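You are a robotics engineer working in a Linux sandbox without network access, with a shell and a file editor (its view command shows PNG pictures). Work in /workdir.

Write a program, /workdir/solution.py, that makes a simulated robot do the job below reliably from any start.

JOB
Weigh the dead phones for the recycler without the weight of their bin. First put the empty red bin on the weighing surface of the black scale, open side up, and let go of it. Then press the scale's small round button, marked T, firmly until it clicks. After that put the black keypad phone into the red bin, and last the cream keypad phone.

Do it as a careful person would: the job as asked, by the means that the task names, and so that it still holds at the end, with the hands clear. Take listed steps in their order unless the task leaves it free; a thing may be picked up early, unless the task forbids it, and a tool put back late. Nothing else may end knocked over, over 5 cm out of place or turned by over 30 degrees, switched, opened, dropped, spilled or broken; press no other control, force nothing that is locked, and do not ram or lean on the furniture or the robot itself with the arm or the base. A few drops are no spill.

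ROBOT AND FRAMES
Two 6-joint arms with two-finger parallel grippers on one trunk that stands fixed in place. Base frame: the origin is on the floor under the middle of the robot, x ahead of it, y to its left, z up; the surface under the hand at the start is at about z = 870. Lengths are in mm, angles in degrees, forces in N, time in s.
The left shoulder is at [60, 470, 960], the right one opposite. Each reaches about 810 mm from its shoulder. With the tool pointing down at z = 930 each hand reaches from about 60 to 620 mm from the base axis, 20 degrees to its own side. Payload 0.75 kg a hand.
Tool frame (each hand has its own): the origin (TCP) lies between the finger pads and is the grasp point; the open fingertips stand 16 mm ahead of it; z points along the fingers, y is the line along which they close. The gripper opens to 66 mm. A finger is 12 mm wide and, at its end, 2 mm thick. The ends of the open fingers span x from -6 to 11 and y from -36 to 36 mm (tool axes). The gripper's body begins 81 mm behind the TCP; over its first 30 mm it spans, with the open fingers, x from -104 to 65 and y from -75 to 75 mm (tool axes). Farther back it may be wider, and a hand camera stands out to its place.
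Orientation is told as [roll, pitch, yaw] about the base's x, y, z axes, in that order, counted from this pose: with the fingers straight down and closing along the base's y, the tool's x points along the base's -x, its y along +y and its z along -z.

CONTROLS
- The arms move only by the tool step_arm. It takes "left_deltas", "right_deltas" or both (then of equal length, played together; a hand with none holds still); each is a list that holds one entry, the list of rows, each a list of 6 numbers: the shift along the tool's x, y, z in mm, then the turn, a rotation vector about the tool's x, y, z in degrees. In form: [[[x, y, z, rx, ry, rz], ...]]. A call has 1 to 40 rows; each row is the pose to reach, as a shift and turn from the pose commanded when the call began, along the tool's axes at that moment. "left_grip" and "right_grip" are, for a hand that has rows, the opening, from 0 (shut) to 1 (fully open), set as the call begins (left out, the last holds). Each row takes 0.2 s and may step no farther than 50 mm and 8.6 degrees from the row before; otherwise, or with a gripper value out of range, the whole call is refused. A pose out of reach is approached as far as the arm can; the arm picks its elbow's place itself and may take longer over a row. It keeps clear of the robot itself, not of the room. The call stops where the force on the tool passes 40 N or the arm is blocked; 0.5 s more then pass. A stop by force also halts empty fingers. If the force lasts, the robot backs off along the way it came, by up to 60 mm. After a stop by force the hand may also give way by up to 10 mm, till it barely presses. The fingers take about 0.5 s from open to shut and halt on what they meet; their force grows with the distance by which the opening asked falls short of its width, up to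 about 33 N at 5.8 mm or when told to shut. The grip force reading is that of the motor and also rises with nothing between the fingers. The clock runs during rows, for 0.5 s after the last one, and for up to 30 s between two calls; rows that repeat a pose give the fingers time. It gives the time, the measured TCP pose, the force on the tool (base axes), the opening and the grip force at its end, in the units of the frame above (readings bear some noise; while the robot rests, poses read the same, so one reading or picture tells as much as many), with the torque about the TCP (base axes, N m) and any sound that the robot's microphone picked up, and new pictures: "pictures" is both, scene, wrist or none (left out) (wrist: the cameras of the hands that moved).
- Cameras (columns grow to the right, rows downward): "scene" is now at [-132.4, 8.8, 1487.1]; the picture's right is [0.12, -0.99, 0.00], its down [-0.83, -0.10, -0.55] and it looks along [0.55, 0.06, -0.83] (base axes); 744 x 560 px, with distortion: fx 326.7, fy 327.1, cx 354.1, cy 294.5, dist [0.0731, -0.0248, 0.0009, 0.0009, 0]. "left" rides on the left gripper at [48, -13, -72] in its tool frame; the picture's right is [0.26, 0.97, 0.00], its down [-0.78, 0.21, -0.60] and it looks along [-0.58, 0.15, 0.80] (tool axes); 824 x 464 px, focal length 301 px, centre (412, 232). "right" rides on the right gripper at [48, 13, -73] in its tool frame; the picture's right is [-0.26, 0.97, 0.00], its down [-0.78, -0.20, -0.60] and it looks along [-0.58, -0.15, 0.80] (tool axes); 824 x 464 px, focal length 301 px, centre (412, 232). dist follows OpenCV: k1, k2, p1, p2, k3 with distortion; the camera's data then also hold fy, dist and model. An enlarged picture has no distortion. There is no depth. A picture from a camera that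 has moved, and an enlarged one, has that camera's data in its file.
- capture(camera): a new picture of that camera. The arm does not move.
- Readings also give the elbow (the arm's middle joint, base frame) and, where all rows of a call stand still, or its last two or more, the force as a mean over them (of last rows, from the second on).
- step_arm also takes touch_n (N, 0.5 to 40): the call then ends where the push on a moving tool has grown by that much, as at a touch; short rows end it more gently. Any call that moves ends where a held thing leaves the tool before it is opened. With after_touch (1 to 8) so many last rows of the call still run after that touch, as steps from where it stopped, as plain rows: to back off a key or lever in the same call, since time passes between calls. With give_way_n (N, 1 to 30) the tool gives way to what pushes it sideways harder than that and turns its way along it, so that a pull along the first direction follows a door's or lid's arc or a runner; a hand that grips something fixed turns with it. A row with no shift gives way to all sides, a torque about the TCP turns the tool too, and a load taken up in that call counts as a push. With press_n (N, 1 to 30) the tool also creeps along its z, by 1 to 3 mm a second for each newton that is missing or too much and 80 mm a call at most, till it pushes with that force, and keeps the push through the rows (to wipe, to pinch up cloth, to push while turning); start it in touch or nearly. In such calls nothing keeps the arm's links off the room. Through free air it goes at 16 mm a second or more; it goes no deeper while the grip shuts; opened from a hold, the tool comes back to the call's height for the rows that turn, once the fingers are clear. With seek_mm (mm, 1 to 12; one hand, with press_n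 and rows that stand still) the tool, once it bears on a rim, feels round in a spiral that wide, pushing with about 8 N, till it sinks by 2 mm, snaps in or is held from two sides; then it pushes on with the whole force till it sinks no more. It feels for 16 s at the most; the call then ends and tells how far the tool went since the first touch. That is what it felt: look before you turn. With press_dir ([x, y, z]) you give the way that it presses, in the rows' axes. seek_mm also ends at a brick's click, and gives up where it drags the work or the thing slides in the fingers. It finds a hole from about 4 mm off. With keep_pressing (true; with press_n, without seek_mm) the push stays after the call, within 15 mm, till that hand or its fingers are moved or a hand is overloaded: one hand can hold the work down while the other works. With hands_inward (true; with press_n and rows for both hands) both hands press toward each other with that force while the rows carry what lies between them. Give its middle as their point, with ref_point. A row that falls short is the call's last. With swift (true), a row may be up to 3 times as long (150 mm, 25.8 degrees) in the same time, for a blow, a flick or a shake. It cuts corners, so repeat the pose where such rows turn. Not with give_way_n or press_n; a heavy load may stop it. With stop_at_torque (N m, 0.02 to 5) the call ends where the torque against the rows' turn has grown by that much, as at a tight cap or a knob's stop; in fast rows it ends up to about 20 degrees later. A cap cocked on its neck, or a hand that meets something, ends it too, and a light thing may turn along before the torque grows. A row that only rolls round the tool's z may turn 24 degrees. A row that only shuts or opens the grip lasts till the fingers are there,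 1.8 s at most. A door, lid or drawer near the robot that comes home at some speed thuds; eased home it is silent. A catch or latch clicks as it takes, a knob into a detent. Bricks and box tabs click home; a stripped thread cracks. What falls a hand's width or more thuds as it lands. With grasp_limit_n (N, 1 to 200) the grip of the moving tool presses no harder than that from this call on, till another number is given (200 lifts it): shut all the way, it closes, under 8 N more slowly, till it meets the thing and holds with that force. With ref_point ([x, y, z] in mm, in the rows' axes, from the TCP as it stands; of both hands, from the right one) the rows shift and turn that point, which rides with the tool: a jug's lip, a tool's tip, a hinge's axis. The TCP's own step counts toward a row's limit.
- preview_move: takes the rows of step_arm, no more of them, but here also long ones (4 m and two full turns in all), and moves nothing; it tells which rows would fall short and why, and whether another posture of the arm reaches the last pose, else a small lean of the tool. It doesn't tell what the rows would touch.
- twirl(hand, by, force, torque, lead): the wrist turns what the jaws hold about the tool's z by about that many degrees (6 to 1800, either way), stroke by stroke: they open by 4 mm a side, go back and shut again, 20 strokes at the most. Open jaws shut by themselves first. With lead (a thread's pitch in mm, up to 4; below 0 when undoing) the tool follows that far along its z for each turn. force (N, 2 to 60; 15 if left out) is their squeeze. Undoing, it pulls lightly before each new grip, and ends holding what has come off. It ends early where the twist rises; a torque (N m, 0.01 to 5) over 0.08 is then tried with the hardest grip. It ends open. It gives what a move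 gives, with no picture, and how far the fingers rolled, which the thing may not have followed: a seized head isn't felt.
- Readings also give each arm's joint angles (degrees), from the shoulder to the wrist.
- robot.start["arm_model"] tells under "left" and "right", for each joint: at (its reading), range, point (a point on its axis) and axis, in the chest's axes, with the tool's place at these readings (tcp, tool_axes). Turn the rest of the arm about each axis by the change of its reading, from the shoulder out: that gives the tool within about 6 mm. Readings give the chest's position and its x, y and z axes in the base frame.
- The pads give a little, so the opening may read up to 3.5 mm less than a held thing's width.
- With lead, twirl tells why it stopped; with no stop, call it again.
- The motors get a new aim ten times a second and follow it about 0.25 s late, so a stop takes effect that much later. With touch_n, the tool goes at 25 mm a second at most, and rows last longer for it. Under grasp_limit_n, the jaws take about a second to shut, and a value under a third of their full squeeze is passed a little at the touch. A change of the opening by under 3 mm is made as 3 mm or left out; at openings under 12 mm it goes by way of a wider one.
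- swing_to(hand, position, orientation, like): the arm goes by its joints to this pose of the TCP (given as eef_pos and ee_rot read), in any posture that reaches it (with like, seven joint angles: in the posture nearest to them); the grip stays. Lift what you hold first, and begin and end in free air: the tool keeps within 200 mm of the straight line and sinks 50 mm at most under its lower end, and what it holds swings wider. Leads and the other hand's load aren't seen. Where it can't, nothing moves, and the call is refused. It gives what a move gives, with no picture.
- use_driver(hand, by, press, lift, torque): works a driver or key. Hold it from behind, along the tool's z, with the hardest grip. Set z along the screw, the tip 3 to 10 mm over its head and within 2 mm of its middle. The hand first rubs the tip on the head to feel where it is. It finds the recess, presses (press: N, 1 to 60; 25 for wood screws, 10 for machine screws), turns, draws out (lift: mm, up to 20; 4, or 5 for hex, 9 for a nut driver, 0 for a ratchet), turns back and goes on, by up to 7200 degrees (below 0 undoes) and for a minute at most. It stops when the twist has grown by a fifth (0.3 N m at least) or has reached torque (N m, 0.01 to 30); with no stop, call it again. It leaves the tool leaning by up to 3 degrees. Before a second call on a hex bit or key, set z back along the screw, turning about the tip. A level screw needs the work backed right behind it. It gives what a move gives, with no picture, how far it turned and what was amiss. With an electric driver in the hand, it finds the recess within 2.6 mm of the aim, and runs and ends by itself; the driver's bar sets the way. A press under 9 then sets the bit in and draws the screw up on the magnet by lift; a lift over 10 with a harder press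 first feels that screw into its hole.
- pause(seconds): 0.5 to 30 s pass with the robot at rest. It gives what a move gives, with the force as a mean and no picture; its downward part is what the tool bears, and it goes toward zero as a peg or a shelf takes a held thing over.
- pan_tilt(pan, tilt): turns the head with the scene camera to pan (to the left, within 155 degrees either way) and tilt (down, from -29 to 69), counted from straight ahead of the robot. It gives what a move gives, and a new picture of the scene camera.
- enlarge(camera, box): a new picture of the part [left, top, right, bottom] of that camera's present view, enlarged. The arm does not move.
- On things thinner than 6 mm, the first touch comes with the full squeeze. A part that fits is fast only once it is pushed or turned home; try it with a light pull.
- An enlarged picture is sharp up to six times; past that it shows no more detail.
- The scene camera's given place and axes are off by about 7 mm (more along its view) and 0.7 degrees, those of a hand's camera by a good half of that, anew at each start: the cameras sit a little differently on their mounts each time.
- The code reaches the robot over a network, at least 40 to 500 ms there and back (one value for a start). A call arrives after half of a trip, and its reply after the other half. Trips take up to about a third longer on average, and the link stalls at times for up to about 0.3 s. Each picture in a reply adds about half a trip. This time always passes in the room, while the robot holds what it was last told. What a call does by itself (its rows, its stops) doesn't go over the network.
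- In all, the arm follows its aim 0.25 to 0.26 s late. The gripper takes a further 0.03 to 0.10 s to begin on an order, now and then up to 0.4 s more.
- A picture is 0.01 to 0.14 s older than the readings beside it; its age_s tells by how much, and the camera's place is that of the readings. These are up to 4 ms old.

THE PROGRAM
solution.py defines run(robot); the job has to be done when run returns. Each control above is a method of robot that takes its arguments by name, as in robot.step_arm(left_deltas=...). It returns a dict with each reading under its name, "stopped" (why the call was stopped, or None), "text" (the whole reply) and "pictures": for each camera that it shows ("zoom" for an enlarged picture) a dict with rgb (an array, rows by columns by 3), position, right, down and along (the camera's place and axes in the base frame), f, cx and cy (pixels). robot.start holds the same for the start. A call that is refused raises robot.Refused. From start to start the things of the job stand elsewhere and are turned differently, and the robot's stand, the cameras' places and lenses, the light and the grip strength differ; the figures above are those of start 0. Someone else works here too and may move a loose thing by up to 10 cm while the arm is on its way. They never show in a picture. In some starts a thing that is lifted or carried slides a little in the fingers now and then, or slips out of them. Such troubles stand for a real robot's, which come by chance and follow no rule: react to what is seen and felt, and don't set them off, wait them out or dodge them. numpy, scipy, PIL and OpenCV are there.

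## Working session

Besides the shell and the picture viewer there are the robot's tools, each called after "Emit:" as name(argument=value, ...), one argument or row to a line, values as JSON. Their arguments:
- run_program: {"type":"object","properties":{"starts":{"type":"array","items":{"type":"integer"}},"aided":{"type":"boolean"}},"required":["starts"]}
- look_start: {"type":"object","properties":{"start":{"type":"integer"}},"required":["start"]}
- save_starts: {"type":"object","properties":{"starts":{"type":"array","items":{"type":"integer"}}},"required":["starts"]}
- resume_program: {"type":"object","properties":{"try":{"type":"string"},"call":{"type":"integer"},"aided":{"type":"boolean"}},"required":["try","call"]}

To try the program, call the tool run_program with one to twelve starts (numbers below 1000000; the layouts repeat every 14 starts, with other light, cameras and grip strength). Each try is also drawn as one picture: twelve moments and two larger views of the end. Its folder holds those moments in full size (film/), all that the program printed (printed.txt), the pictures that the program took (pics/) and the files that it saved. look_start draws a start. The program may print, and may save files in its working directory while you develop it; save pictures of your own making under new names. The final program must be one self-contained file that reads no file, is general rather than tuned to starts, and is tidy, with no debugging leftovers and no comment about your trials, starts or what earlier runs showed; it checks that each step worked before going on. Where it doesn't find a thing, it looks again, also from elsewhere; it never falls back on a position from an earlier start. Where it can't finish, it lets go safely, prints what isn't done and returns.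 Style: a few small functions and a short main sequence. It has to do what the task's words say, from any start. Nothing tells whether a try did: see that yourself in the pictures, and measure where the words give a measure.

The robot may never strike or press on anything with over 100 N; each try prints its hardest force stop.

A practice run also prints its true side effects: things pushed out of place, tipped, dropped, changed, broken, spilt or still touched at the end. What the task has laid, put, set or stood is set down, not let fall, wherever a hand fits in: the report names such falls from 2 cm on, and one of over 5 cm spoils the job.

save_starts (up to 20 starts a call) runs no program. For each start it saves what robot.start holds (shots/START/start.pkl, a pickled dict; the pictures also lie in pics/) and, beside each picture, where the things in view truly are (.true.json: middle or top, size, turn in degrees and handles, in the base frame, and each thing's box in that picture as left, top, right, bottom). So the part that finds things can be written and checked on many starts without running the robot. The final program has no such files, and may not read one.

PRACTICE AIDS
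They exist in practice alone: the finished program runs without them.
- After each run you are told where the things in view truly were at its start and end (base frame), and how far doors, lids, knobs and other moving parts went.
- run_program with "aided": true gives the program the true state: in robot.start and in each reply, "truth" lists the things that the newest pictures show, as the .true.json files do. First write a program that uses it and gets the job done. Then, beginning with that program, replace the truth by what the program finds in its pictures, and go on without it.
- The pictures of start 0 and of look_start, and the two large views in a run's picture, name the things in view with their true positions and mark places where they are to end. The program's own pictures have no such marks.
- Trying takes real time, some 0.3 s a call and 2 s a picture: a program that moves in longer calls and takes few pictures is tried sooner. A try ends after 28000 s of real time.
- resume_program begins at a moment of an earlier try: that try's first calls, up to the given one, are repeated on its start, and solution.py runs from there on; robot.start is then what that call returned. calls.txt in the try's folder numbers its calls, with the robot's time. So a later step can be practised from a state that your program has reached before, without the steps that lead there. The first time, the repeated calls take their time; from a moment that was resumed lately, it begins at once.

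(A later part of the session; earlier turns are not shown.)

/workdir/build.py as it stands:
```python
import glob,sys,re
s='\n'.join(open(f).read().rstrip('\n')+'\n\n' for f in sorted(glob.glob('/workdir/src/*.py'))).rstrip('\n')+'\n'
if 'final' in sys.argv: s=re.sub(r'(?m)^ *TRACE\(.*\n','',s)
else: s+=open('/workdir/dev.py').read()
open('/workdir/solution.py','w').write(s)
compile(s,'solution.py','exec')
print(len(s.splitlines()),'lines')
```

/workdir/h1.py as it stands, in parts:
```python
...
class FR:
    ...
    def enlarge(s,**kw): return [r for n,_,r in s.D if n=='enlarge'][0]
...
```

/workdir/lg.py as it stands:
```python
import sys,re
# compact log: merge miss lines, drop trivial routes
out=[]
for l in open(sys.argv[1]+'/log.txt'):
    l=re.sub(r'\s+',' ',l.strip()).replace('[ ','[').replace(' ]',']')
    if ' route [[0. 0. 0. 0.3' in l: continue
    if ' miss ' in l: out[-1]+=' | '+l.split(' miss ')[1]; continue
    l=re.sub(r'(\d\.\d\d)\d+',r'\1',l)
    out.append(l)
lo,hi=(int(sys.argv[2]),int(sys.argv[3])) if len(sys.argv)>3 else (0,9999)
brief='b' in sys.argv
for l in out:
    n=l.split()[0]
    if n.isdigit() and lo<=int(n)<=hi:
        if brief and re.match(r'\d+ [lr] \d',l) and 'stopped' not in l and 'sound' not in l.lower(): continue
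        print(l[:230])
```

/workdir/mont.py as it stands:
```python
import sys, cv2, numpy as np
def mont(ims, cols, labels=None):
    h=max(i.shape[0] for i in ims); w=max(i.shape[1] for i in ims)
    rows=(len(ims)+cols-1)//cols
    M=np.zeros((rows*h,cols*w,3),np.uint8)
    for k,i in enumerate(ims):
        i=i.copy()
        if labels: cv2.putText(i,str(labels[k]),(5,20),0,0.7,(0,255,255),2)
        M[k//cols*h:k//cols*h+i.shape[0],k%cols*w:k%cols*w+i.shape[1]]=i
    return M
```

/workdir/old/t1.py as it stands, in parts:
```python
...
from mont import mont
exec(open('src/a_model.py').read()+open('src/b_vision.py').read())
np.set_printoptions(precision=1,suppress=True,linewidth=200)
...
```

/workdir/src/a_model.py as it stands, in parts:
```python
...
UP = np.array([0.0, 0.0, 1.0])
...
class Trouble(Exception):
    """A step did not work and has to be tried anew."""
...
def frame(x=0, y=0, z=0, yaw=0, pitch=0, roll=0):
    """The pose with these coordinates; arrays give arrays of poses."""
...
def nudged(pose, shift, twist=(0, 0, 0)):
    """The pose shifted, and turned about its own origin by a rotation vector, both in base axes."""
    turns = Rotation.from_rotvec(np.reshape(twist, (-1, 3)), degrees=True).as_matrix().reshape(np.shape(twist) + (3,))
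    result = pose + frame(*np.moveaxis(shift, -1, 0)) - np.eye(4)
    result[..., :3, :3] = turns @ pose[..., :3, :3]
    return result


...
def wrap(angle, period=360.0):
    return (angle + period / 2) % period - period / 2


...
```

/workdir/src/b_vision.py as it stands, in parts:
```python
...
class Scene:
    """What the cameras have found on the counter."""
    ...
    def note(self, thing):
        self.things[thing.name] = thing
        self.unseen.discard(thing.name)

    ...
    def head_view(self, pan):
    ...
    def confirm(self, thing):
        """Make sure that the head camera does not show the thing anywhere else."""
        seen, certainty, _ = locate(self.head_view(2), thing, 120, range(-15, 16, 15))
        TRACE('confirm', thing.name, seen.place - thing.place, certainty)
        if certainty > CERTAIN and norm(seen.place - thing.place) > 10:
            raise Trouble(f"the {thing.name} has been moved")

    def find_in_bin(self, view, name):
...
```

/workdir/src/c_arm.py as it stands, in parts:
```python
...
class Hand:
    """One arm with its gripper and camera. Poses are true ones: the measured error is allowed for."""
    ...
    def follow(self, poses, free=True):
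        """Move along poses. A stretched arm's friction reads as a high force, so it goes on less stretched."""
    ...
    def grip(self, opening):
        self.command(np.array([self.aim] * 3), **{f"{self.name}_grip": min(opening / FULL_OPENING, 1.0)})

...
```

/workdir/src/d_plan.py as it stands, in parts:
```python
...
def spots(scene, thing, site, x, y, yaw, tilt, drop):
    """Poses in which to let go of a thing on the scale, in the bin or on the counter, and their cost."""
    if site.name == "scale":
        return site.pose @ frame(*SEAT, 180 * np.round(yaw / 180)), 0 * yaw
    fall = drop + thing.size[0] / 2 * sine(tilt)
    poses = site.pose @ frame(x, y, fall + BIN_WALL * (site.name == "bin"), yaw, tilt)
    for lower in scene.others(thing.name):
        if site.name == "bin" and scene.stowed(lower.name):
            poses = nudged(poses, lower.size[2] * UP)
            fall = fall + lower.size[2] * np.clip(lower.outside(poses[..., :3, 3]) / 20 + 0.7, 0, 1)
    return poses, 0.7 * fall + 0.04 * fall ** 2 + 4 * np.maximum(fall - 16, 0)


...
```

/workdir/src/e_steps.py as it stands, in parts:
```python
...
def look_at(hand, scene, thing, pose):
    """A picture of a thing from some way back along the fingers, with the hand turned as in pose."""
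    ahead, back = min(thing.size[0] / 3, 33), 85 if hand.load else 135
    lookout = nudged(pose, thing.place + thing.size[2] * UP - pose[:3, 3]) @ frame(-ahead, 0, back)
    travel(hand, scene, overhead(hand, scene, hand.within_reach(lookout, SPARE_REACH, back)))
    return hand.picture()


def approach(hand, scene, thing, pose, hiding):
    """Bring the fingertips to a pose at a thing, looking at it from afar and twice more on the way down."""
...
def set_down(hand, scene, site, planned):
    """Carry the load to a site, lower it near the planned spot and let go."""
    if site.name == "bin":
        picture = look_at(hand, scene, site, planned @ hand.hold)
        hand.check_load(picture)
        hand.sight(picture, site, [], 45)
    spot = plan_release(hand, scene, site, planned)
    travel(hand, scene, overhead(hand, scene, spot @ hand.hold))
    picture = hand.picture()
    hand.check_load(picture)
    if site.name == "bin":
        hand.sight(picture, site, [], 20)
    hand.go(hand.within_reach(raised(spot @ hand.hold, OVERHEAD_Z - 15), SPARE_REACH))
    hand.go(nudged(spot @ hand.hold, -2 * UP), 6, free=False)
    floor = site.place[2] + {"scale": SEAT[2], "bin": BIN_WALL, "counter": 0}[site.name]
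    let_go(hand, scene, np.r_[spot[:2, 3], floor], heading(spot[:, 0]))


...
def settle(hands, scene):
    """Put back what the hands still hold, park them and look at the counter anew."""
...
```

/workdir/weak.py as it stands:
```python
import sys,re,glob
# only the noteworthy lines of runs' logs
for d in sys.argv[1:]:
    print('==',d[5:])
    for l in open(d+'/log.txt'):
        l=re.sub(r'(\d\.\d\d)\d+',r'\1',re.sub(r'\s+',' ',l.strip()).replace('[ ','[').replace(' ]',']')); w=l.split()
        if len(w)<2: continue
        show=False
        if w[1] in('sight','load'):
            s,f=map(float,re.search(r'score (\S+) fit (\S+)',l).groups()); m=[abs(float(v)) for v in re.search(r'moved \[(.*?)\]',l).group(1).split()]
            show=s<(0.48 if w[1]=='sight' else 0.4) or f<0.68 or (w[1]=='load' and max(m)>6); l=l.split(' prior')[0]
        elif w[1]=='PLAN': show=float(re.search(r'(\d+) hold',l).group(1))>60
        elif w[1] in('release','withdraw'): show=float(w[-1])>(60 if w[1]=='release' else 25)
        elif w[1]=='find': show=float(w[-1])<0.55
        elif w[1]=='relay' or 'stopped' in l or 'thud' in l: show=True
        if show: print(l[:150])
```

Emit:
run_program(
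  starts=[105,106,107,108,109,110,111],
)

```text
start 105: the program ran to its end; ended at 347 s after 138 calls; force stops 0; side effects: none; picture: runs/019_start105/film.png
truly, at the start (base frame, mm): scrap bin middle [412.0, 328.0, 915.0], turned -169.0 degrees; parts scale pan top [474.0, 133.0, 888.0], turned -90.0 degrees; parts scale tare button middle [371.0, 77.0, 889.0], slid to -0.0 (shut 0.0, open 2.0); black keypad phone middle [531.0, -149.0, 877.0], turned -79.0 degrees; cream keypad phone middle [398.0, -9.0, 876.0], turned 104.0 degrees; parts scale middle [456.0, 133.0, 879.0], turned -90.0 degrees; rubber stamp middle [298.0, -89.0, 909.0], turned 92.0 degrees; top second parts cabinet drawer middle [711.0, 152.0, 1104.0], slid to 0.0 (shut 0.0, open 125.0); top left parts cabinet drawer middle [710.0, 249.0, 1104.0], slid to 0.0 (shut 0.0, open 125.0); middle second parts cabinet drawer middle [711.0, 152.0, 1007.0], slid to 0.0 (shut 0.0, open 125.0); middle left parts cabinet drawer middle [710.0, 249.0, 1007.0], slid to 0.0 (shut 0.0, open 125.0); top third parts cabinet drawer middle [712.0, 55.0, 1104.0], slid to 0.0 (shut 0.0, open 125.0); top stock chest drawer middle [466.0, 102.0, 744.0], slid to 0.0 (shut 0.0, open 445.0)
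truly, at the end (base frame, mm): scrap bin middle [482.0, 133.0, 933.0], turned -90.0 degrees; parts scale pan top [474.0, 133.0, 888.0], turned -90.0 degrees; parts scale tare button middle [371.0, 77.0, 889.0], slid to -0.0 (shut 0.0, open 2.0); black keypad phone middle [483.0, 122.0, 899.0], turned -178.0 degrees; cream keypad phone middle [490.0, 148.0, 912.0], turned 90.0 degrees; rubber stamp middle [298.0, -89.0, 909.0], turned 92.0 degrees; parts scale middle [456.0, 133.0, 879.0], turned -90.0 degrees
truly, parts that move: parts scale tare button slides from 0 (shut) to 2 (open) mm: -0 at the start, -0 to 2 on the way, -0 at the end; top second parts cabinet drawer slides from 0 (shut) to 125 (open) mm: 0 at the start, 0 to 0 on the way, 0 at the end; top left parts cabinet drawer slides from 0 (shut) to 125 (open) mm: 0 at the start, 0 to 0 on the way, 0 at the end; middle second parts cabinet drawer slides from 0 (shut) to 125 (open) mm: 0 at the start, 0 to 0 on the way, 0 at the end; middle left parts cabinet drawer slides from 0 (shut) to 125 (open) mm: 0 at the start, 0 to 0 on the way, 0 at the end; top third parts cabinet drawer slides from 0 (shut) to 125 (open) mm: 0 at the start, 0 to 0 on the way, 0 at the end; top stock chest drawer slides from 0 (shut) to 445 (open) mm: 0 at the start, 0 to 0 on the way, 0 at the end; bottom left parts cabinet drawer slides from 0 (shut) to 125 (open) mm: 0 at the start, 0 to 0 on the way, 0 at the end

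start 106: the program ran to its end; ended at 243 s after 110 calls; force stops 0; side effects: none; picture: runs/019_start106/film.png
truly, at the start (base frame, mm): scrap bin middle [509.0, 198.0, 915.0], turned -35.0 degrees; parts scale pan top [425.0, -8.0, 888.0], turned -95.0 degrees; parts scale tare button middle [317.0, -53.0, 889.0], slid to -0.0 (shut 0.0, open 2.0); black keypad phone middle [494.0, -181.0, 877.0], turned 108.0 degrees; cream keypad phone middle [256.0, -144.0, 876.0], turned 80.0 degrees; rubber stamp middle [228.0, -211.0, 909.0], turned 87.0 degrees; parts scale middle [407.0, -7.0, 879.0], turned -95.0 degrees; top right parts cabinet drawer middle [688.0, -149.0, 1104.0], slid to 0.0 (shut 0.0, open 125.0); top third parts cabinet drawer middle [697.0, -52.0, 1104.0], slid to 0.0 (shut 0.0, open 125.0); middle right parts cabinet drawer middle [688.0, -149.0, 1007.0], slid to 0.0 (shut 0.0, open 125.0)
truly, at the end (base frame, mm): scrap bin middle [429.0, -12.0, 933.0], turned -95.0 degrees; parts scale tare button middle [317.0, -53.0, 889.0], slid to -0.0 (shut 0.0, open 2.0); black keypad phone middle [432.0, 7.0, 899.0], turned 172.0 degrees; cream keypad phone middle [428.0, -18.0, 912.0], turned -6.0 degrees; rubber stamp middle [228.0, -211.0, 909.0], turned 87.0 degrees
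truly, parts that move: parts scale tare button slides from 0 (shut) to 2 (open) mm: -0 at the start, -0 to 2 on the way, -0 at the end; top right parts cabinet drawer slides from 0 (shut) to 125 (open) mm: 0 at the start, 0 to 0 on the way, 0 at the end; top third parts cabinet drawer slides from 0 (shut) to 125 (open) mm: 0 at the start, 0 to 0 on the way, 0 at the end; middle right parts cabinet drawer slides from 0 (shut) to 125 (open) mm: 0 at the start, 0 to 0 on the way, 0 at the end; top left parts cabinet drawer slides from 0 (shut) to 125 (open) mm: 0 at the start, 0 to 0 on the way, 0 at the end; middle left parts cabinet drawer slides from 0 (shut) to 125 (open) mm: 0 at the start, 0 to 0 on the way, 0 at the end; top second parts cabinet drawer slides from 0 (shut) to 125 (open) mm: 0 at the start, 0 to 0 on the way, 0 at the end; middle second parts cabinet drawer slides from 0 (shut) to 125 (open) mm: 0 at the start, 0 to 0 on the way, 0 at the end

start 107: the program ran to its end; ended at 298 s after 129 calls; force stops 0; side effects: none; picture: runs/019_start107/film.png
truly, at the start (base frame, mm): scrap bin middle [404.0, 170.0, 915.0], turned -1.0 degrees; parts scale pan top [440.0, -45.0, 888.0], turned -92.0 degrees; parts scale tare button middle [334.0, -96.0, 889.0], slid to -0.0 (shut 0.0, open 2.0); black keypad phone middle [523.0, -281.0, 877.0], turned -177.0 degrees; cream keypad phone middle [407.0, -303.0, 876.0], turned -92.0 degrees; rubber stamp middle [254.0, -258.0, 909.0], turned 90.0 degrees; parts scale middle [422.0, -44.0, 879.0], turned -92.0 degrees; top right parts cabinet drawer middle [671.0, -217.0, 1104.0], slid to 0.0 (shut 0.0, open 125.0); top third parts cabinet drawer middle [675.0, -120.0,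 1104.0], slid to 0.0 (shut 0.0, open 125.0); top left parts cabinet drawer middle [682.0, 74.0, 1104.0], slid to 0.0 (shut 0.0, open 125.0); middle right parts cabinet drawer middle [671.0, -217.0, 1007.0], slid to 0.0 (shut 0.0, open 125.0); top second parts cabinet drawer middle [679.0, -23.0, 1104.0], slid to 0.0 (shut 0.0, open 125.0); middle third parts cabinet drawer middle [675.0, -120.0, 1007.0], slid to 0.0 (shut 0.0, open 125.0); middle left parts cabinet drawer middle [682.0, 74.0, 1007.0], slid to 0.0 (shut 0.0, open 125.0); middle second parts cabinet drawer middle [679.0, -23.0, 1007.0], slid to 0.0 (shut 0.0, open 125.0)
truly, at the end (base frame, mm): scrap bin middle [447.0, -45.0, 933.0], turned 88.0 degrees; parts scale tare button middle [334.0, -96.0, 889.0], slid to -0.0 (shut 0.0, open 2.0); black keypad phone middle [445.0, -41.0, 899.0], turned 178.0 degrees; cream keypad phone middle [443.0, -64.0, 912.0], turned -92.0 degrees; rubber stamp middle [254.0, -258.0, 909.0], turned 90.0 degrees
truly, parts that move: parts scale tare button slides from 0 (shut) to 2 (open) mm: -0 at the start, -0 to 2 on the way, -0 at the end; top right parts cabinet drawer slides from 0 (shut) to 125 (open) mm: 0 at the start, 0 to 0 on the way, 0 at the end; top third parts cabinet drawer slides from 0 (shut) to 125 (open) mm: 0 at the start, 0 to 0 on the way, 0 at the end; top left parts cabinet drawer slides from 0 (shut) to 125 (open) mm: 0 at the start, 0 to 0 on the way, 0 at the end; middle right parts cabinet drawer slides from 0 (shut) to 125 (open) mm: 0 at the start, 0 to 0 on the way, 0 at the end; top second parts cabinet drawer slides from 0 (shut) to 125 (open) mm: 0 at the start, 0 to 0 on the way, 0 at the end; middle third parts cabinet drawer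 slides from 0 (shut) to 125 (open) mm: 0 at the start, 0 to 0 on the way, 0 at the end; middle left parts cabinet drawer slides from 0 (shut) to 125 (open) mm: 0 at the start, 0 to 0 on the way, 0 at the end
Setback: the right arm was stopped: stopped in row 5 (right hand): the held thing left the tool; the commanded pose is now the measured one

start 108: the program ran to its end; ended at 215 s after 110 calls; force stops 0; side effects: none; picture: runs/019_start108/film.png
truly, at the start (base frame, mm): scrap bin middle [502.0, 227.0, 915.0], turned 4.0 degrees; parts scale pan top [494.0, 5.0, 888.0], turned -93.0 degrees; parts scale tare button middle [387.0, -45.0, 889.0], slid to -0.0 (shut 0.0, open 2.0); black keypad phone middle [578.0, -256.0, 877.0], turned 18.0 degrees; cream keypad phone middle [437.0, -182.0, 876.0], turned 96.0 degrees; rubber stamp middle [306.0, -206.0, 909.0], turned 89.0 degrees; parts scale middle [476.0, 6.0, 879.0], turned -93.0 degrees
truly, at the end (base frame, mm): scrap bin middle [495.0, 2.0, 933.0], turned 87.0 degrees; parts scale tare button middle [387.0, -45.0, 889.0], slid to -0.0 (shut 0.0, open 2.0); black keypad phone middle [508.0, -8.0, 899.0], turned -39.0 degrees; cream keypad phone middle [503.0, -15.0, 912.0], turned 140.0 degrees; rubber stamp middle [306.0, -206.0, 909.0], turned 89.0 degrees
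truly, parts that move: parts scale tare button slides from 0 (shut) to 2 (open) mm: -0 at the start, -0 to 2 on the way, -0 at the end; top left parts cabinet drawer slides from 0 (shut) to 125 (open) mm: 0 at the start, 0 to 0 on the way, 0 at the end; middle left parts cabinet drawer slides from 0 (shut) to 125 (open) mm: 0 at the start, 0 to 0 on the way, 0 at the end; top second parts cabinet drawer slides from 0 (shut) to 125 (open) mm: 0 at the start, 0 to 0 on the way, 0 at the end; bottom left parts cabinet drawer slides from 0 (shut) to 125 (open) mm: 0 at the start, 0 to 0 on the way, 0 at the end; middle second parts cabinet drawer slides from 0 (shut) to 125 (open) mm: 0 at the start, 0 to 0 on the way, 0 at the end; bottom second parts cabinet drawer slides from 0 (shut) to 125 (open) mm: 0 at the start, 0 to 0 on the way, 0 at the end; top third parts cabinet drawer slides from 0 (shut) to 125 (open) mm: 0 at the start, 0 to 0 on the way, 0 at the end

start 109: the program ran to its end; ended at 268 s after 113 calls; force stops 0; side effects: none; picture: runs/019_start109/film.png
truly, at the start (base frame, mm): scrap bin middle [530.0, 199.0, 915.0], turned 180.0 degrees; parts scale pan top [503.0, -4.0, 888.0], turned -92.0 degrees; parts scale tare button middle [397.0, -55.0, 889.0], slid to -0.0 (shut 0.0, open 2.0); black keypad phone middle [520.0, -164.0, 877.0], turned -141.0 degrees; cream keypad phone middle [390.0, -240.0, 876.0], turned 33.0 degrees; rubber stamp middle [317.0, -217.0, 909.0], turned 90.0 degrees; parts scale middle [485.0, -3.0, 879.0], turned -92.0 degrees
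truly, at the end (base frame, mm): scrap bin middle [511.0, -7.0, 933.0], turned 85.0 degrees; parts scale tare button middle [397.0, -55.0, 889.0], slid to -0.0 (shut 0.0, open 2.0); black keypad phone middle [521.0, -15.0, 899.0], turned 141.0 degrees; cream keypad phone middle [515.0, 3.0, 912.0], turned -37.0 degrees; rubber stamp middle [317.0, -217.0, 909.0], turned 90.0 degrees
truly, parts that move: parts scale tare button slides from 0 (shut) to 2 (open) mm: -0 at the start, -0 to 2 on the way, -0 at the end; top left parts cabinet drawer slides from 0 (shut) to 125 (open) mm: 0 at the start, 0 to 0 on the way, 0 at the end; middle left parts cabinet drawer slides from 0 (shut) to 125 (open) mm: 0 at the start, 0 to 0 on the way, 0 at the end; top second parts cabinet drawer slides from 0 (shut) to 125 (open) mm: 0 at the start, 0 to 0 on the way, 0 at the end; bottom left parts cabinet drawer slides from 0 (shut) to 125 (open) mm: 0 at the start, 0 to 0 on the way, 0 at the end; middle second parts cabinet drawer slides from 0 (shut) to 125 (open) mm: 0 at the start, 0 to 0 on the way, 0 at the end; bottom second parts cabinet drawer slides from 0 (shut) to 125 (open) mm: 0 at the start, 0 to 0 on the way, 0 at the end; top third parts cabinet drawer slides from 0 (shut) to 125 (open) mm: 0 at the start, 0 to 0 on the way, 0 at the end

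start 110: the program ran to its end; ended at 242 s after 113 calls; force stops 0; side effects: none; picture: runs/019_start110/film.png
truly, at the start (base frame, mm): scrap bin middle [460.0, 193.0, 915.0], turned -5.0 degrees; parts scale pan top [541.0, -7.0, 888.0], turned -85.0 degrees; parts scale tare button middle [443.0, -71.0, 889.0], slid to -0.0 (shut 0.0, open 2.0); black keypad phone middle [595.0, -193.0, 877.0], turned 135.0 degrees; cream keypad phone middle [499.0, -230.0, 876.0], turned -159.0 degrees; rubber stamp middle [383.0, -242.0, 909.0], turned 97.0 degrees; parts scale middle [523.0, -9.0, 879.0], turned -85.0 degrees
truly, at the end (base frame, mm): scrap bin middle [537.0, -10.0, 933.0], turned -84.0 degrees; parts scale tare button middle [443.0, -71.0, 889.0], slid to -0.0 (shut 0.0, open 2.0); black keypad phone middle [535.0, -9.0, 899.0], turned 143.0 degrees; cream keypad phone middle [538.0, 6.0, 912.0], turned 151.0 degrees; rubber stamp middle [383.0, -242.0, 909.0], turned 97.0 degrees
truly, parts that move: parts scale tare button slides from 0 (shut) to 2 (open) mm: -0 at the start, -0 to 2 on the way, -0 at the end; top left parts cabinet drawer slides from 0 (shut) to 125 (open) mm: 0 at the start, 0 to 0 on the way, 0 at the end; middle left parts cabinet drawer slides from 0 (shut) to 125 (open) mm: 0 at the start, 0 to 0 on the way, 0 at the end; top second parts cabinet drawer slides from 0 (shut) to 125 (open) mm: 0 at the start, 0 to 0 on the way, 0 at the end; middle second parts cabinet drawer slides from 0 (shut) to 125 (open) mm: 0 at the start, 0 to 0 on the way, 0 at the end; bottom left parts cabinet drawer slides from 0 (shut) to 125 (open) mm: 0 at the start, 0 to 0 on the way, 0 at the end; top stock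 chest drawer slides from 0 (shut) to 445 (open) mm: 0 at the start, 0 to 0 on the way, 0 at the end; bottom second parts cabinet drawer slides from 0 (shut) to 125 (open) mm: 0 at the start, 0 to 0 on the way, 0 at the end

start 111: the program ran to its end; ended at 344 s after 139 calls; force stops 0; side effects: none; picture: runs/019_start111/film.png
truly, at the start (base frame, mm): scrap bin middle [536.0, 254.0, 915.0], turned -97.0 degrees; parts scale pan top [534.0, 26.0, 888.0], turned -92.0 degrees; parts scale tare button middle [428.0, -25.0, 889.0], slid to -0.0 (shut 0.0, open 2.0); black keypad phone middle [557.0, -141.0, 877.0], turned -10.0 degrees; cream keypad phone middle [431.0, -151.0, 876.0], turned 36.0 degrees; rubber stamp middle [348.0, -187.0, 909.0], turned 90.0 degrees; parts scale middle [516.0, 27.0, 879.0], turned -92.0 degrees
truly, at the end (base frame, mm): scrap bin middle [535.0, 23.0, 933.0], turned -93.0 degrees; parts scale pan top [534.0, 26.0, 888.0], turned -92.0 degrees; parts scale tare button middle [428.0, -25.0, 889.0], slid to -0.0 (shut 0.0, open 2.0); black keypad phone middle [541.0, 51.0, 899.0], turned -143.0 degrees; cream keypad phone middle [547.0, 25.0, 912.0], turned -33.0 degrees; rubber stamp middle [348.0, -187.0, 909.0], turned 90.0 degrees
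truly, parts that move: parts scale tare button slides from 0 (shut) to 2 (open) mm: -0 at the start, -0 to 2 on the way, -0 at the end; top left parts cabinet drawer slides from 0 (shut) to 125 (open) mm: 0 at the start, 0 to 0 on the way, 0 at the end; middle left parts cabinet drawer slides from 0 (shut) to 125 (open) mm: 0 at the start, 0 to 0 on the way, 0 at the end; top second parts cabinet drawer slides from 0 (shut) to 125 (open) mm: 0 at the start, 0 to 0 on the way, 0 at the end; bottom left parts cabinet drawer slides from 0 (shut) to 125 (open) mm: 0 at the start, 0 to 0 on the way, 0 at the end; middle second parts cabinet drawer slides from 0 (shut) to 125 (open) mm: 0 at the start, 0 to 0 on the way, 0 at the end; bottom second parts cabinet drawer slides from 0 (shut) to 125 (open) mm: 0 at the start, 0 to 0 on the way, 0 at the end; top third parts cabinet drawer slides from 0 (shut) to 125 (open) mm: 0 at the start, 0 to 0 on the way, 0 at the end
```

```bash
cd /workdir && python weak.py runs/019_* && cat > ends.py <<'E'
import sys,glob,cv2,numpy as np
from mont import mont
ims=[];labs=[]
for d in sys.argv[1:]:
    im=cv2.imread(sorted(glob.glob(d+'/pics/*_zoom.png'))[-1]); f=np.float32(im)
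    ys,xs=np.nonzero(np.log(f[...,2]+8)-np.log(f[...,1]+8)>0.8); x,y=int(np.median(xs)),int(np.median(ys))
    ims.append(cv2.resize(im[y-80:y+110,x-105:x+105],None,fx=1.4,fy=1.4)); labs.append(d.split('start')[1])
cv2.imwrite('v/a.jpg',mont(ims,5,labs))
E
python ends.py runs/018_* runs/019_*
```

```text
== 019_start105
50 relay 236.13 146.70 43.89
50 PLAN black phone right 147 hold [-0.4 0. 1.6 180. 1.9 0.] grasp [526. -145.1 871.6 -168.4 1.9 0.] counter [-104.4 -189.5 0.6 -55.2 0.7 0.]
96 load left black phone moved [-0.9 -0.3 -1.9 -0.5 2.8 -0.6] score 0.35 fit 0.84
98 load left black phone moved [-0.6 -1.1 -1.1 -1.5 1.9 0.1] score 0.39 fit 0.77
== 019_start106
96 load right cream phone moved [0.7 -0.3 0.7 -2.6 -1. -0.1] score 0.26 fit 0.82
101 load right cream phone moved [0. -0.1 0. 0.1 -0.1 -0.4] score 0.36 fit 0.86
== 019_start107
66 load right black phone moved [-2.6 -0.1 -8.4 0.8 1.2 -1.4] score 0.55 fit 1.00
69 load right black phone moved [-0.6 -0.1 -1.3 -0.6 1.6 0.1] score 0.32 fit 0.56
71 load right black phone moved [4. -0.4 -2.7 0.2 -3.4 -0.3] score 0.38 fit 0.51
95 r 5 t 219.4 [407.5, -305.9, 901.0] F [-1.4, 0.4, -0.4] o 0.0 stopped in row 5 (right hand): the held thing left the tool; the commanded pose is now
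== 019_start108
== 019_start109
53 PLAN black phone right 62 hold [-0.7 0. 3.4 -0. -22.8 -0.9] grasp [529.8 -164.2 873.4 130. -22.8 -0.9] bin [12.7 -8.4 18.2 56.4 -2.7 0.]
74 load right black phone moved [-5.1 -0. -6.2 -0.1 1.4 0.3] score 0.53 fit 0.90
== 019_start110
53 PLAN black phone right 73 hold [20.3 0. 4.4 0. -22.7 3.2] grasp [610.5 -175.2 874.4 43.9 -22.7 3.2] bin [2.9 -7.3 19. 54.3 -15. 0.]
69 load right black phone moved [-0.5 -0.1 -8.9 0.9 -0.9 0.7] score 0.72 fit 1.00
== 019_start111
50 relay 99.37 28.37 49.47
98 release [5.7 26.1 -50.3 -15. 0.1] 61.06
```

View /workdir/v/a.jpg

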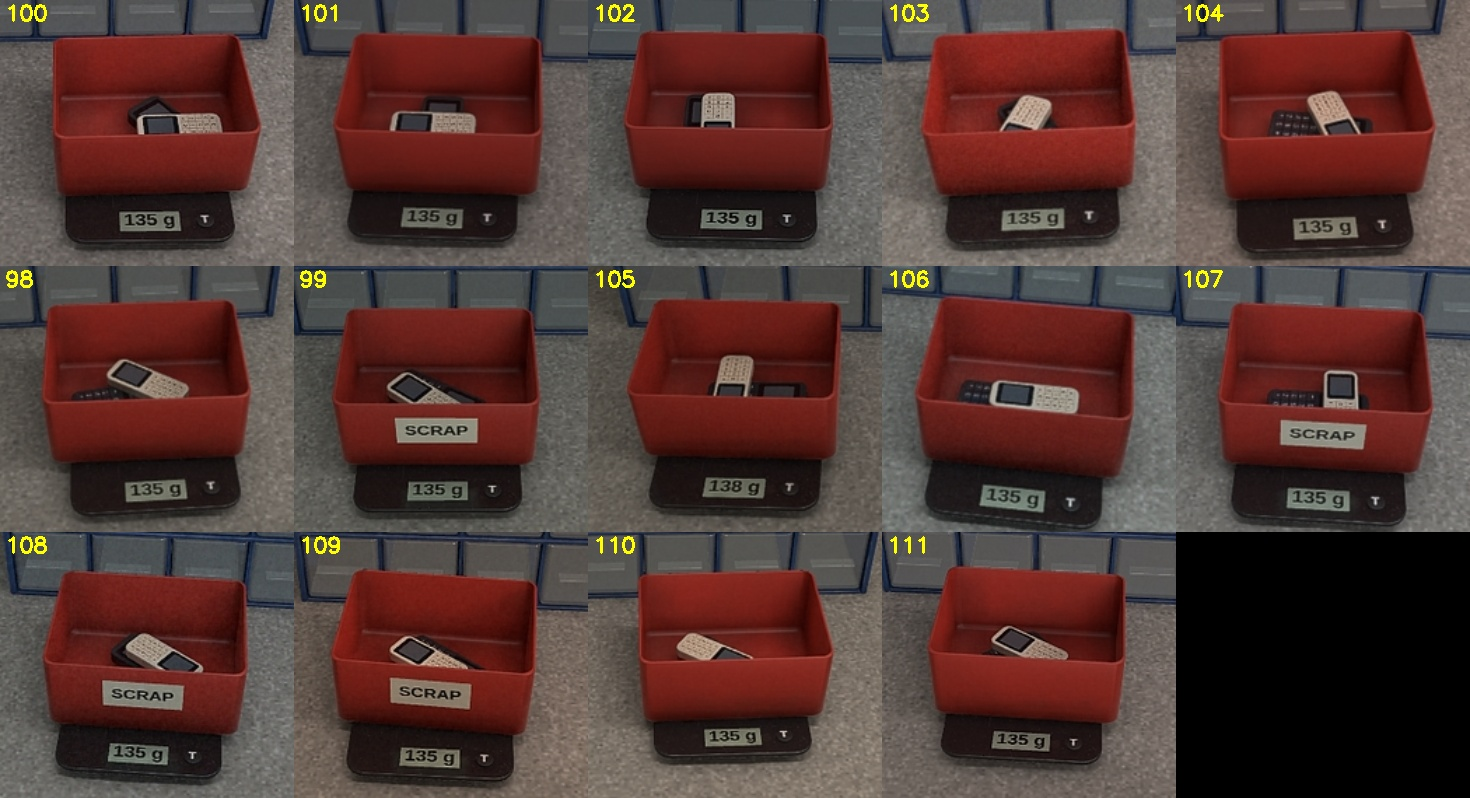

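```bash
cd /workdir && cat > disp.py <<'E'
import sys,glob,cv2,numpy as np
from mont import mont
ims=[];labs=[]
for p in sorted(glob.glob(sys.argv[1]+'/pics/*_zoom.png'))[2:]:
    im=cv2.imread(p); f=np.float32(im)
    if not ims: ys,xs=np.nonzero(np.log(f[...,2]+8)-np.log(f[...,1]+8)>0.8); x,y=int(np.median(xs)),int(np.median(ys))
    ims.append(cv2.resize(im[y-80:y+110,x-105:x+105],None,fx=1.4,fy=1.4)); labs.append(p[-12:-9])
cv2.imwrite('v/a.jpg',mont(ims,5,labs))
E
python disp.py runs/019_start105; python lg.py runs/019_start105 30 48 | cut -c1-170
```

```text
30 l 25 t 62.4 [256.3, 437.3, 1081.4] F [9.0, -3.3, 4.8] o 35.3 | [-3.7 1.3 0.1] [-0.5 -0.2 -0.2]
32 SURVEY {'bin': (479, 134, 888, 180), 'scale': (455, 135, 870, 0), 'cabin': (713, 108, 870, 1), 'stamp': (301, -87, 870, 0), 'black': (526, -145, 870, 12), 'cream': (39
32 seat [2.6 -1. 0.] 179.63
33 l 3 t 67.6 [255.8, 437.6, 1081.1] F [9.5, -2.7, 6.3] o 0.0
34 l 18 t 72.0 [315.5, 130.6, 1032.0] F [-6.1, 13.5, -5.3] o 0.0 | [0.4 -4.9 2.8] [-0.4 -0.7 -0.2]
37 confirm bin [0.5 -1.5 0.] 0.30
37 sight left display moved [-5. 0.4 -1. 0.1 2.6 0.4] score 0.82 fit 1.00 prior [-0.8 4.3 -0.3] [1.4 0.8 2.6]
38 l 9 t 77.5 [367.6, 75.5, 1022.2] F [-10.7, 15.4, -8.0] o 0.0 | [-2.6 -0.5 -0.9] [0.3 0.2 0.1]
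39 l 7 t 79.7 [371.5, 76.3, 966.1] F [1.0, -3.5, 6.0] o 0.0 | [1.4 0.3 -0.] [0.1 0. -0.2]
40 sight left display moved [-1.2 -0.1 -1.4 0.5 1.2 0.4] score 0.73 fit 1.00 prior [-1.6 4.8 -1.5] [1. -1.8 2.5]
41 l 5 t 82.2 [369.6, 74.6, 924.9] F [-2.7, 4.5, 2.2] o 0.0 | [-1.4 -0.9 -1.4] [-0.2 -0.1 0.3]
42 sight left display moved [-2. 0. 0.5 0.5 -0.7 0.4] score 0.62 fit 0.98 prior [-2.2 5.3 0.3] [0.5 -3.1 2.]
43 l 2 t 84.1 [369.2, 75.0, 917.8] F [1.9, -2.2, 6.1] o 0.0 | [0.2 -0.2 1.4] [-0.1 -0. -0.3]
44 l 3 t 85.4 [369.3, 75.1, 911.0] F [1.6, -2.3, 6.0] o 0.0 | [0.3 0. -0.4] [0.3 -0.2 0.1]
45 l 1 t 86.4 [369.3, 75.3, 906.8] F [0.3, -3.7, 14.7] o 0.0 heard: click | [0.3 0.2 5.4] [0.1 -0.2 -0.1]
46 l 1 t 87.4 [369.5, 75.8, 915.2] F [-1.5, 1.9, -7.8] o 0.0 | [0.4 0.9 -6.2] [1. 0.4 -0.2]
47 l 17 t 91.6 [371.5, 76.4, 1015.6] F [-0.6, 1.7, -8.9] o 0.0 | [1.9 0.8 -5.8] [0.7 0.4 0.2]
48 l 22 t 96.7 [257.5, 433.2, 1082.3] F [10.2, -3.5, 3.9] o 0.0 | [-2.8 -1.5 1.6] [-1. -1. -0.5]
```

View /workdir/v/a.jpg

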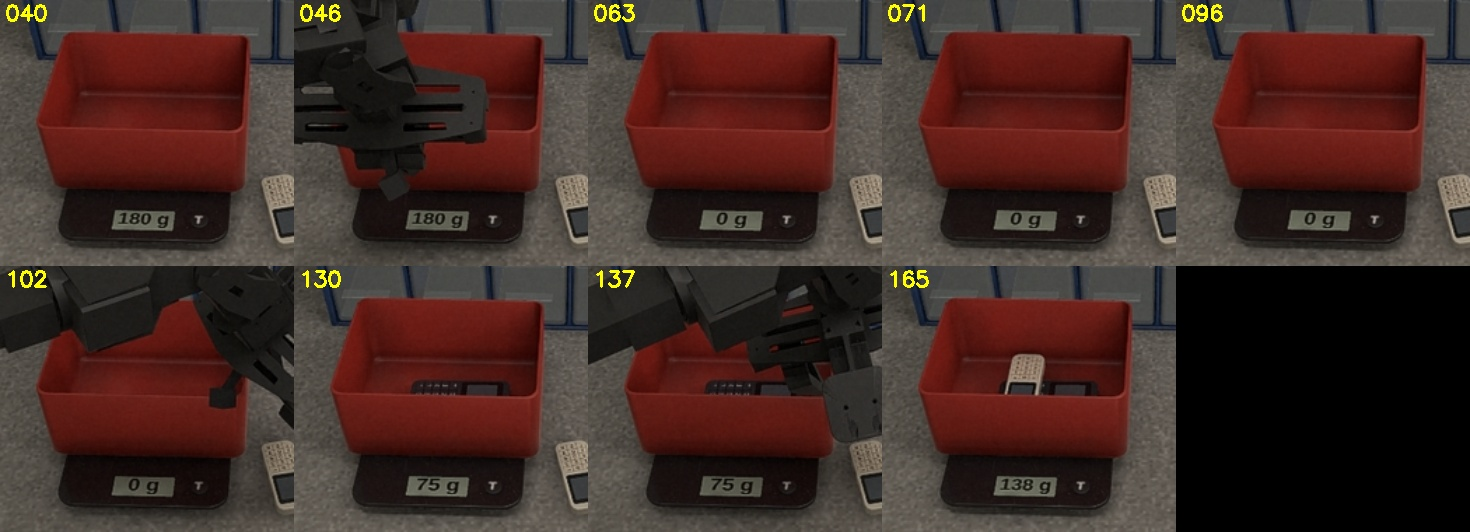

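```bash
cd /workdir && tail -2 runs/019_start105/calls.txt | cut -c1-150 && cat > solution.py <<'E'
import numpy as np, cv2
def run(robot):
    wide = robot.capture(camera="scene")["pictures"]["scene"]; f = np.float32(wide["rgb"])
    ys, xs = np.nonzero(np.log(f[..., 0] + 8) - np.log(f[..., 1] + 8) > 0.8); x, y = int(np.median(xs)), int(np.median(ys))
    ims = []
    for k in range(12):
        im = robot.enlarge(camera="scene", box=[x - 62, y - 35, x + 62, y + 58])["pictures"]["zoom"]["rgb"]
        ims.append(cv2.resize(im[..., ::-1], (280, 210), interpolation=cv2.INTER_AREA)); robot.pause(seconds=0.7)
    cv2.imwrite("watch.jpg", np.vstack([np.hstack(ims[k:k + 4]) for k in (0, 4, 8)]))
E
```

```text
137 346.2 s pan_tilt
138 346.6 s enlarge
```

Emit:
resume_program(
  try="019_start105",
  call=138,
)

```text
start 105: the program ran to its end; ended at 370 s after 25 calls; force stops 0; side effects: none; picture: runs/020_start105/film.png
truly, at the start (base frame, mm): scrap bin middle [412.0, 328.0, 915.0], turned -169.0 degrees; parts scale pan top [474.0, 133.0, 888.0], turned -90.0 degrees; parts scale tare button middle [371.0, 77.0, 889.0], slid to -0.0 (shut 0.0, open 2.0); black keypad phone middle [531.0, -149.0, 877.0], turned -79.0 degrees; cream keypad phone middle [398.0, -9.0, 876.0], turned 104.0 degrees; parts scale middle [456.0, 133.0, 879.0], turned -90.0 degrees; rubber stamp middle [298.0, -89.0, 909.0], turned 92.0 degrees; top second parts cabinet drawer middle [711.0, 152.0, 1104.0], slid to 0.0 (shut 0.0, open 125.0); top left parts cabinet drawer middle [710.0, 249.0, 1104.0], slid to 0.0 (shut 0.0, open 125.0); middle second parts cabinet drawer middle [711.0, 152.0, 1007.0], slid to 0.0 (shut 0.0, open 125.0); middle left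 parts cabinet drawer middle [710.0, 249.0, 1007.0], slid to 0.0 (shut 0.0, open 125.0); top third parts cabinet drawer middle [712.0, 55.0, 1104.0], slid to 0.0 (shut 0.0, open 125.0); top stock chest drawer middle [466.0, 102.0, 744.0], slid to 0.0 (shut 0.0, open 445.0)
truly, at the end (base frame, mm): scrap bin middle [482.0, 133.0, 933.0], turned -90.0 degrees; parts scale pan top [474.0, 133.0, 888.0], turned -90.0 degrees; parts scale tare button middle [371.0, 77.0, 889.0], slid to -0.0 (shut 0.0, open 2.0); black keypad phone middle [483.0, 122.0, 899.0], turned -178.0 degrees; cream keypad phone middle [490.0, 148.0, 912.0], turned 90.0 degrees; rubber stamp middle [298.0, -89.0, 909.0], turned 92.0 degrees; parts scale middle [456.0, 133.0, 879.0], turned -90.0 degrees
truly, parts that move: parts scale tare button slides from 0 (shut) to 2 (open) mm: -0 at the start, -0 to 2 on the way, -0 at the end; top second parts cabinet drawer slides from 0 (shut) to 125 (open) mm: 0 at the start, 0 to 0 on the way, 0 at the end; top left parts cabinet drawer slides from 0 (shut) to 125 (open) mm: 0 at the start, 0 to 0 on the way, 0 at the end; middle second parts cabinet drawer slides from 0 (shut) to 125 (open) mm: 0 at the start, 0 to 0 on the way, 0 at the end; middle left parts cabinet drawer slides from 0 (shut) to 125 (open) mm: 0 at the start, 0 to 0 on the way, 0 at the end; top third parts cabinet drawer slides from 0 (shut) to 125 (open) mm: 0 at the start, 0 to 0 on the way, 0 at the end; top stock chest drawer slides from 0 (shut) to 445 (open) mm: 0 at the start, 0 to 0 on the way, 0 at the end; bottom left parts cabinet drawer slides from 0 (shut) to 125 (open) mm: 0 at the start, 0 to 0 on the way, 0 at the end
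```

```bash
cd /workdir && python build.py
```

```text
1240 lines
```

View /workdir/runs/020_start105/watch.jpg

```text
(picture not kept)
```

```bash
cd /workdir && python - <<'E'
import pickle
st=pickle.load(open('shots/0/start.pkl','rb'))
am={h:{'point':[list(map(float,p)) for p in st['arm_model'][h]['point']]} for h in('left','right')}
open('solution.py','a').write(f'''
def _run(robot):
    robot.start.setdefault("arm_model", {am})
    scene, hands = Scene(robot), [Hand(robot, "left"), Hand(robot, "right")]
    settle(hands, scene)
    hand = hands[0]; hand.grip(0); b = scene["bin"]
    pose = frame(*(b.place + [-73.5, 0, 94]), wrap(b.yaw, 180))
    approach(hand, scene, b, pose, [])
    for d in (7, 8, 9):
        hand.follow(nudged(pose, -d * UP)[None], free=False)
        scene.head_view(2)
        hand.follow(nudged(pose, 12 * UP)[None], free=False)
        scene.head_view(2)
    settle(hands, scene)
''')
E
```

```text
(no output)
```

Emit:
resume_program(
  try="019_start105",
  call=137,
)

```text
start 105: the program ran to its end; ended at 452 s after 47 calls; force stops 0; side effects: none; picture: runs/021_start105/film.png
truly, at the start (base frame, mm): scrap bin middle [412.0, 328.0, 915.0], turned -169.0 degrees; parts scale pan top [474.0, 133.0, 888.0], turned -90.0 degrees; parts scale tare button middle [371.0, 77.0, 889.0], slid to -0.0 (shut 0.0, open 2.0); black keypad phone middle [531.0, -149.0, 877.0], turned -79.0 degrees; cream keypad phone middle [398.0, -9.0, 876.0], turned 104.0 degrees; parts scale middle [456.0, 133.0, 879.0], turned -90.0 degrees; rubber stamp middle [298.0, -89.0, 909.0], turned 92.0 degrees; top second parts cabinet drawer middle [711.0, 152.0, 1104.0], slid to 0.0 (shut 0.0, open 125.0); top left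 parts cabinet drawer middle [710.0, 249.0, 1104.0], slid to 0.0 (shut 0.0, open 125.0); middle second parts cabinet drawer middle [711.0, 152.0, 1007.0], slid to 0.0 (shut 0.0, open 125.0); middle left parts cabinet drawer middle [710.0, 249.0, 1007.0], slid to 0.0 (shut 0.0, open 125.0); top third parts cabinet drawer middle [712.0, 55.0, 1104.0], slid to 0.0 (shut 0.0, open 125.0); top stock chest drawer middle [466.0, 102.0, 744.0], slid to 0.0 (shut 0.0, open 445.0)
truly, at the end (base frame, mm): scrap bin middle [483.0, 132.0, 933.0], turned -90.0 degrees; parts scale tare button middle [371.0, 77.0, 889.0], slid to -0.0 (shut 0.0, open 2.0); black keypad phone middle [485.0, 121.0, 899.0], turned -178.0 degrees; cream keypad phone middle [491.0, 146.0, 912.0], turned 90.0 degrees; rubber stamp middle [298.0, -89.0, 909.0], turned 92.0 degrees; parts scale middle [456.0, 133.0, 879.0], turned -89.0 degrees
truly, parts that move: parts scale tare button slides from 0 (shut) to 2 (open) mm: -0 at the start, -0 to 2 on the way, -0 at the end; top second parts cabinet drawer slides from 0 (shut) to 125 (open) mm: 0 at the start, 0 to 0 on the way, 0 at the end; top left parts cabinet drawer slides from 0 (shut) to 125 (open) mm: 0 at the start, 0 to 0 on the way, 0 at the end; middle second parts cabinet drawer slides from 0 (shut) to 125 (open) mm: 0 at the start, 0 to 0 on the way, 0 at the end; middle left parts cabinet drawer slides from 0 (shut) to 125 (open) mm: 0 at the start, 0 to 0 on the way, 0 at the end; top third parts cabinet drawer slides from 0 (shut) to 125 (open) mm: 0 at the start, 0 to 0 on the way, 0 at the end; top stock chest drawer slides from 0 (shut) to 445 (open) mm: 0 at the start, 0 to 0 on the way, 0 at the end; bottom left parts cabinet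 drawer slides from 0 (shut) to 125 (open) mm: 0 at the start, 0 to 0 on the way, 0 at the end
```

```bash
cd /workdir && python build.py && python disp.py runs/021_start105
```

```text
1240 lines
```

View /workdir/v/a.jpg

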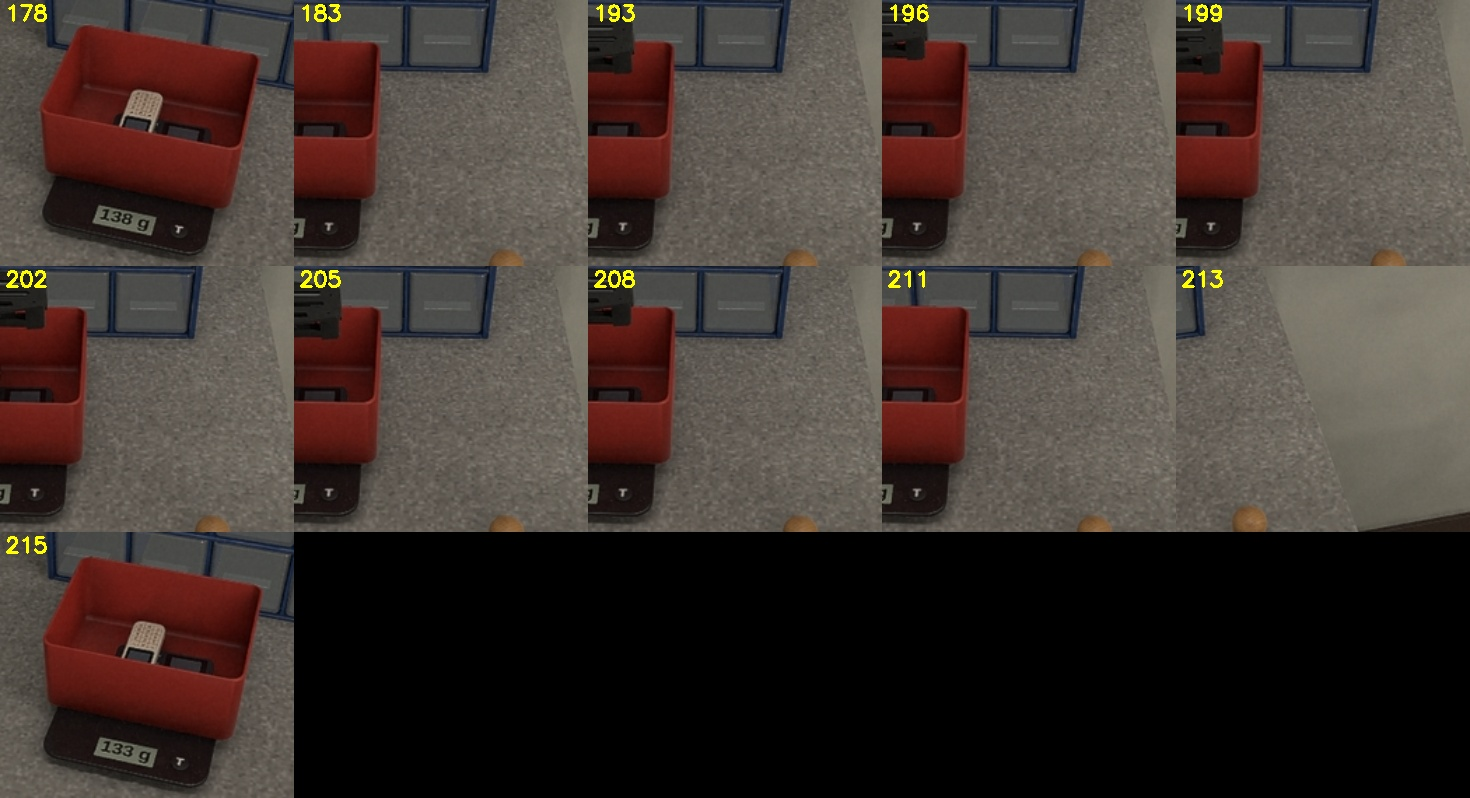

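```bash
cd /workdir && python - <<'E'
def sub(p,a,b):
    s=open(p).read(); assert s.count(a)==1,(p,a); open(p,'w').write(s.replace(a,b))
sub('src/b_vision.py','''> 10:
            raise Trouble(f"the {thing.name} has been moved")''','''> 10:
            self.note(seen)
            raise Trouble(f"the {thing.name} has been moved")''')
sub('src/e_steps.py','''    if site.name == "bin":
        picture = look_at(hand, scene, site, planned @ hand.hold)''','''    if site.name == "scale":
        scene.confirm(site)
    elif site.name == "bin":
        picture = look_at(hand, scene, site, planned @ hand.hold)''')
E
python build.py final && awk 'length>120{print FILENAME": "FNR": "length}' solution.py; python -m pyflakes solution.py 2>&1 | head; python - <<'E'
import ast,re,collections
s=open('/workdir/solution.py').read(); t=ast.parse(s)
words=collections.Counter(re.findall(r'[A-Za-z_]\w*',s))
for n in ast.walk(t):
    if isinstance(n,(ast.FunctionDef,ast.ClassDef)) and words[n.name]<2: print('unused',n.name)
    if isinstance(n,ast.FunctionDef):
        st={x.id for x in ast.walk(n) if isinstance(x,ast.Name) and isinstance(x.ctx,ast.Store)}|{a.arg for a in n.args.args}
        ld={x.id for x in ast.walk(n) if isinstance(x,ast.Name) and isinstance(x.ctx,ast.Load)}
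        if st-ld-{'_','self'}: print(n.name,'unused locals',st-ld-{'_','self'})
        if n.end_lineno-n.lineno>24: print(n.name,n.end_lineno-n.lineno,'lines')
for n in t.body:
    if isinstance(n,ast.Assign):
        for x in ast.walk(n.targets[0]):
            if isinstance(x,ast.Name) and words[x.id]<2: print('unused const',x.id)
E
grep -n -i -E 'TRACE|trial|start [0-9]|debug|open\(' solution.py
```

```text
1167 lines
python3.13: No module named pyflakes
plan_withdrawal unused locals {'least'}
route 28 lines
rise unused locals {'scene'}
unused run
unused __getitem__
```

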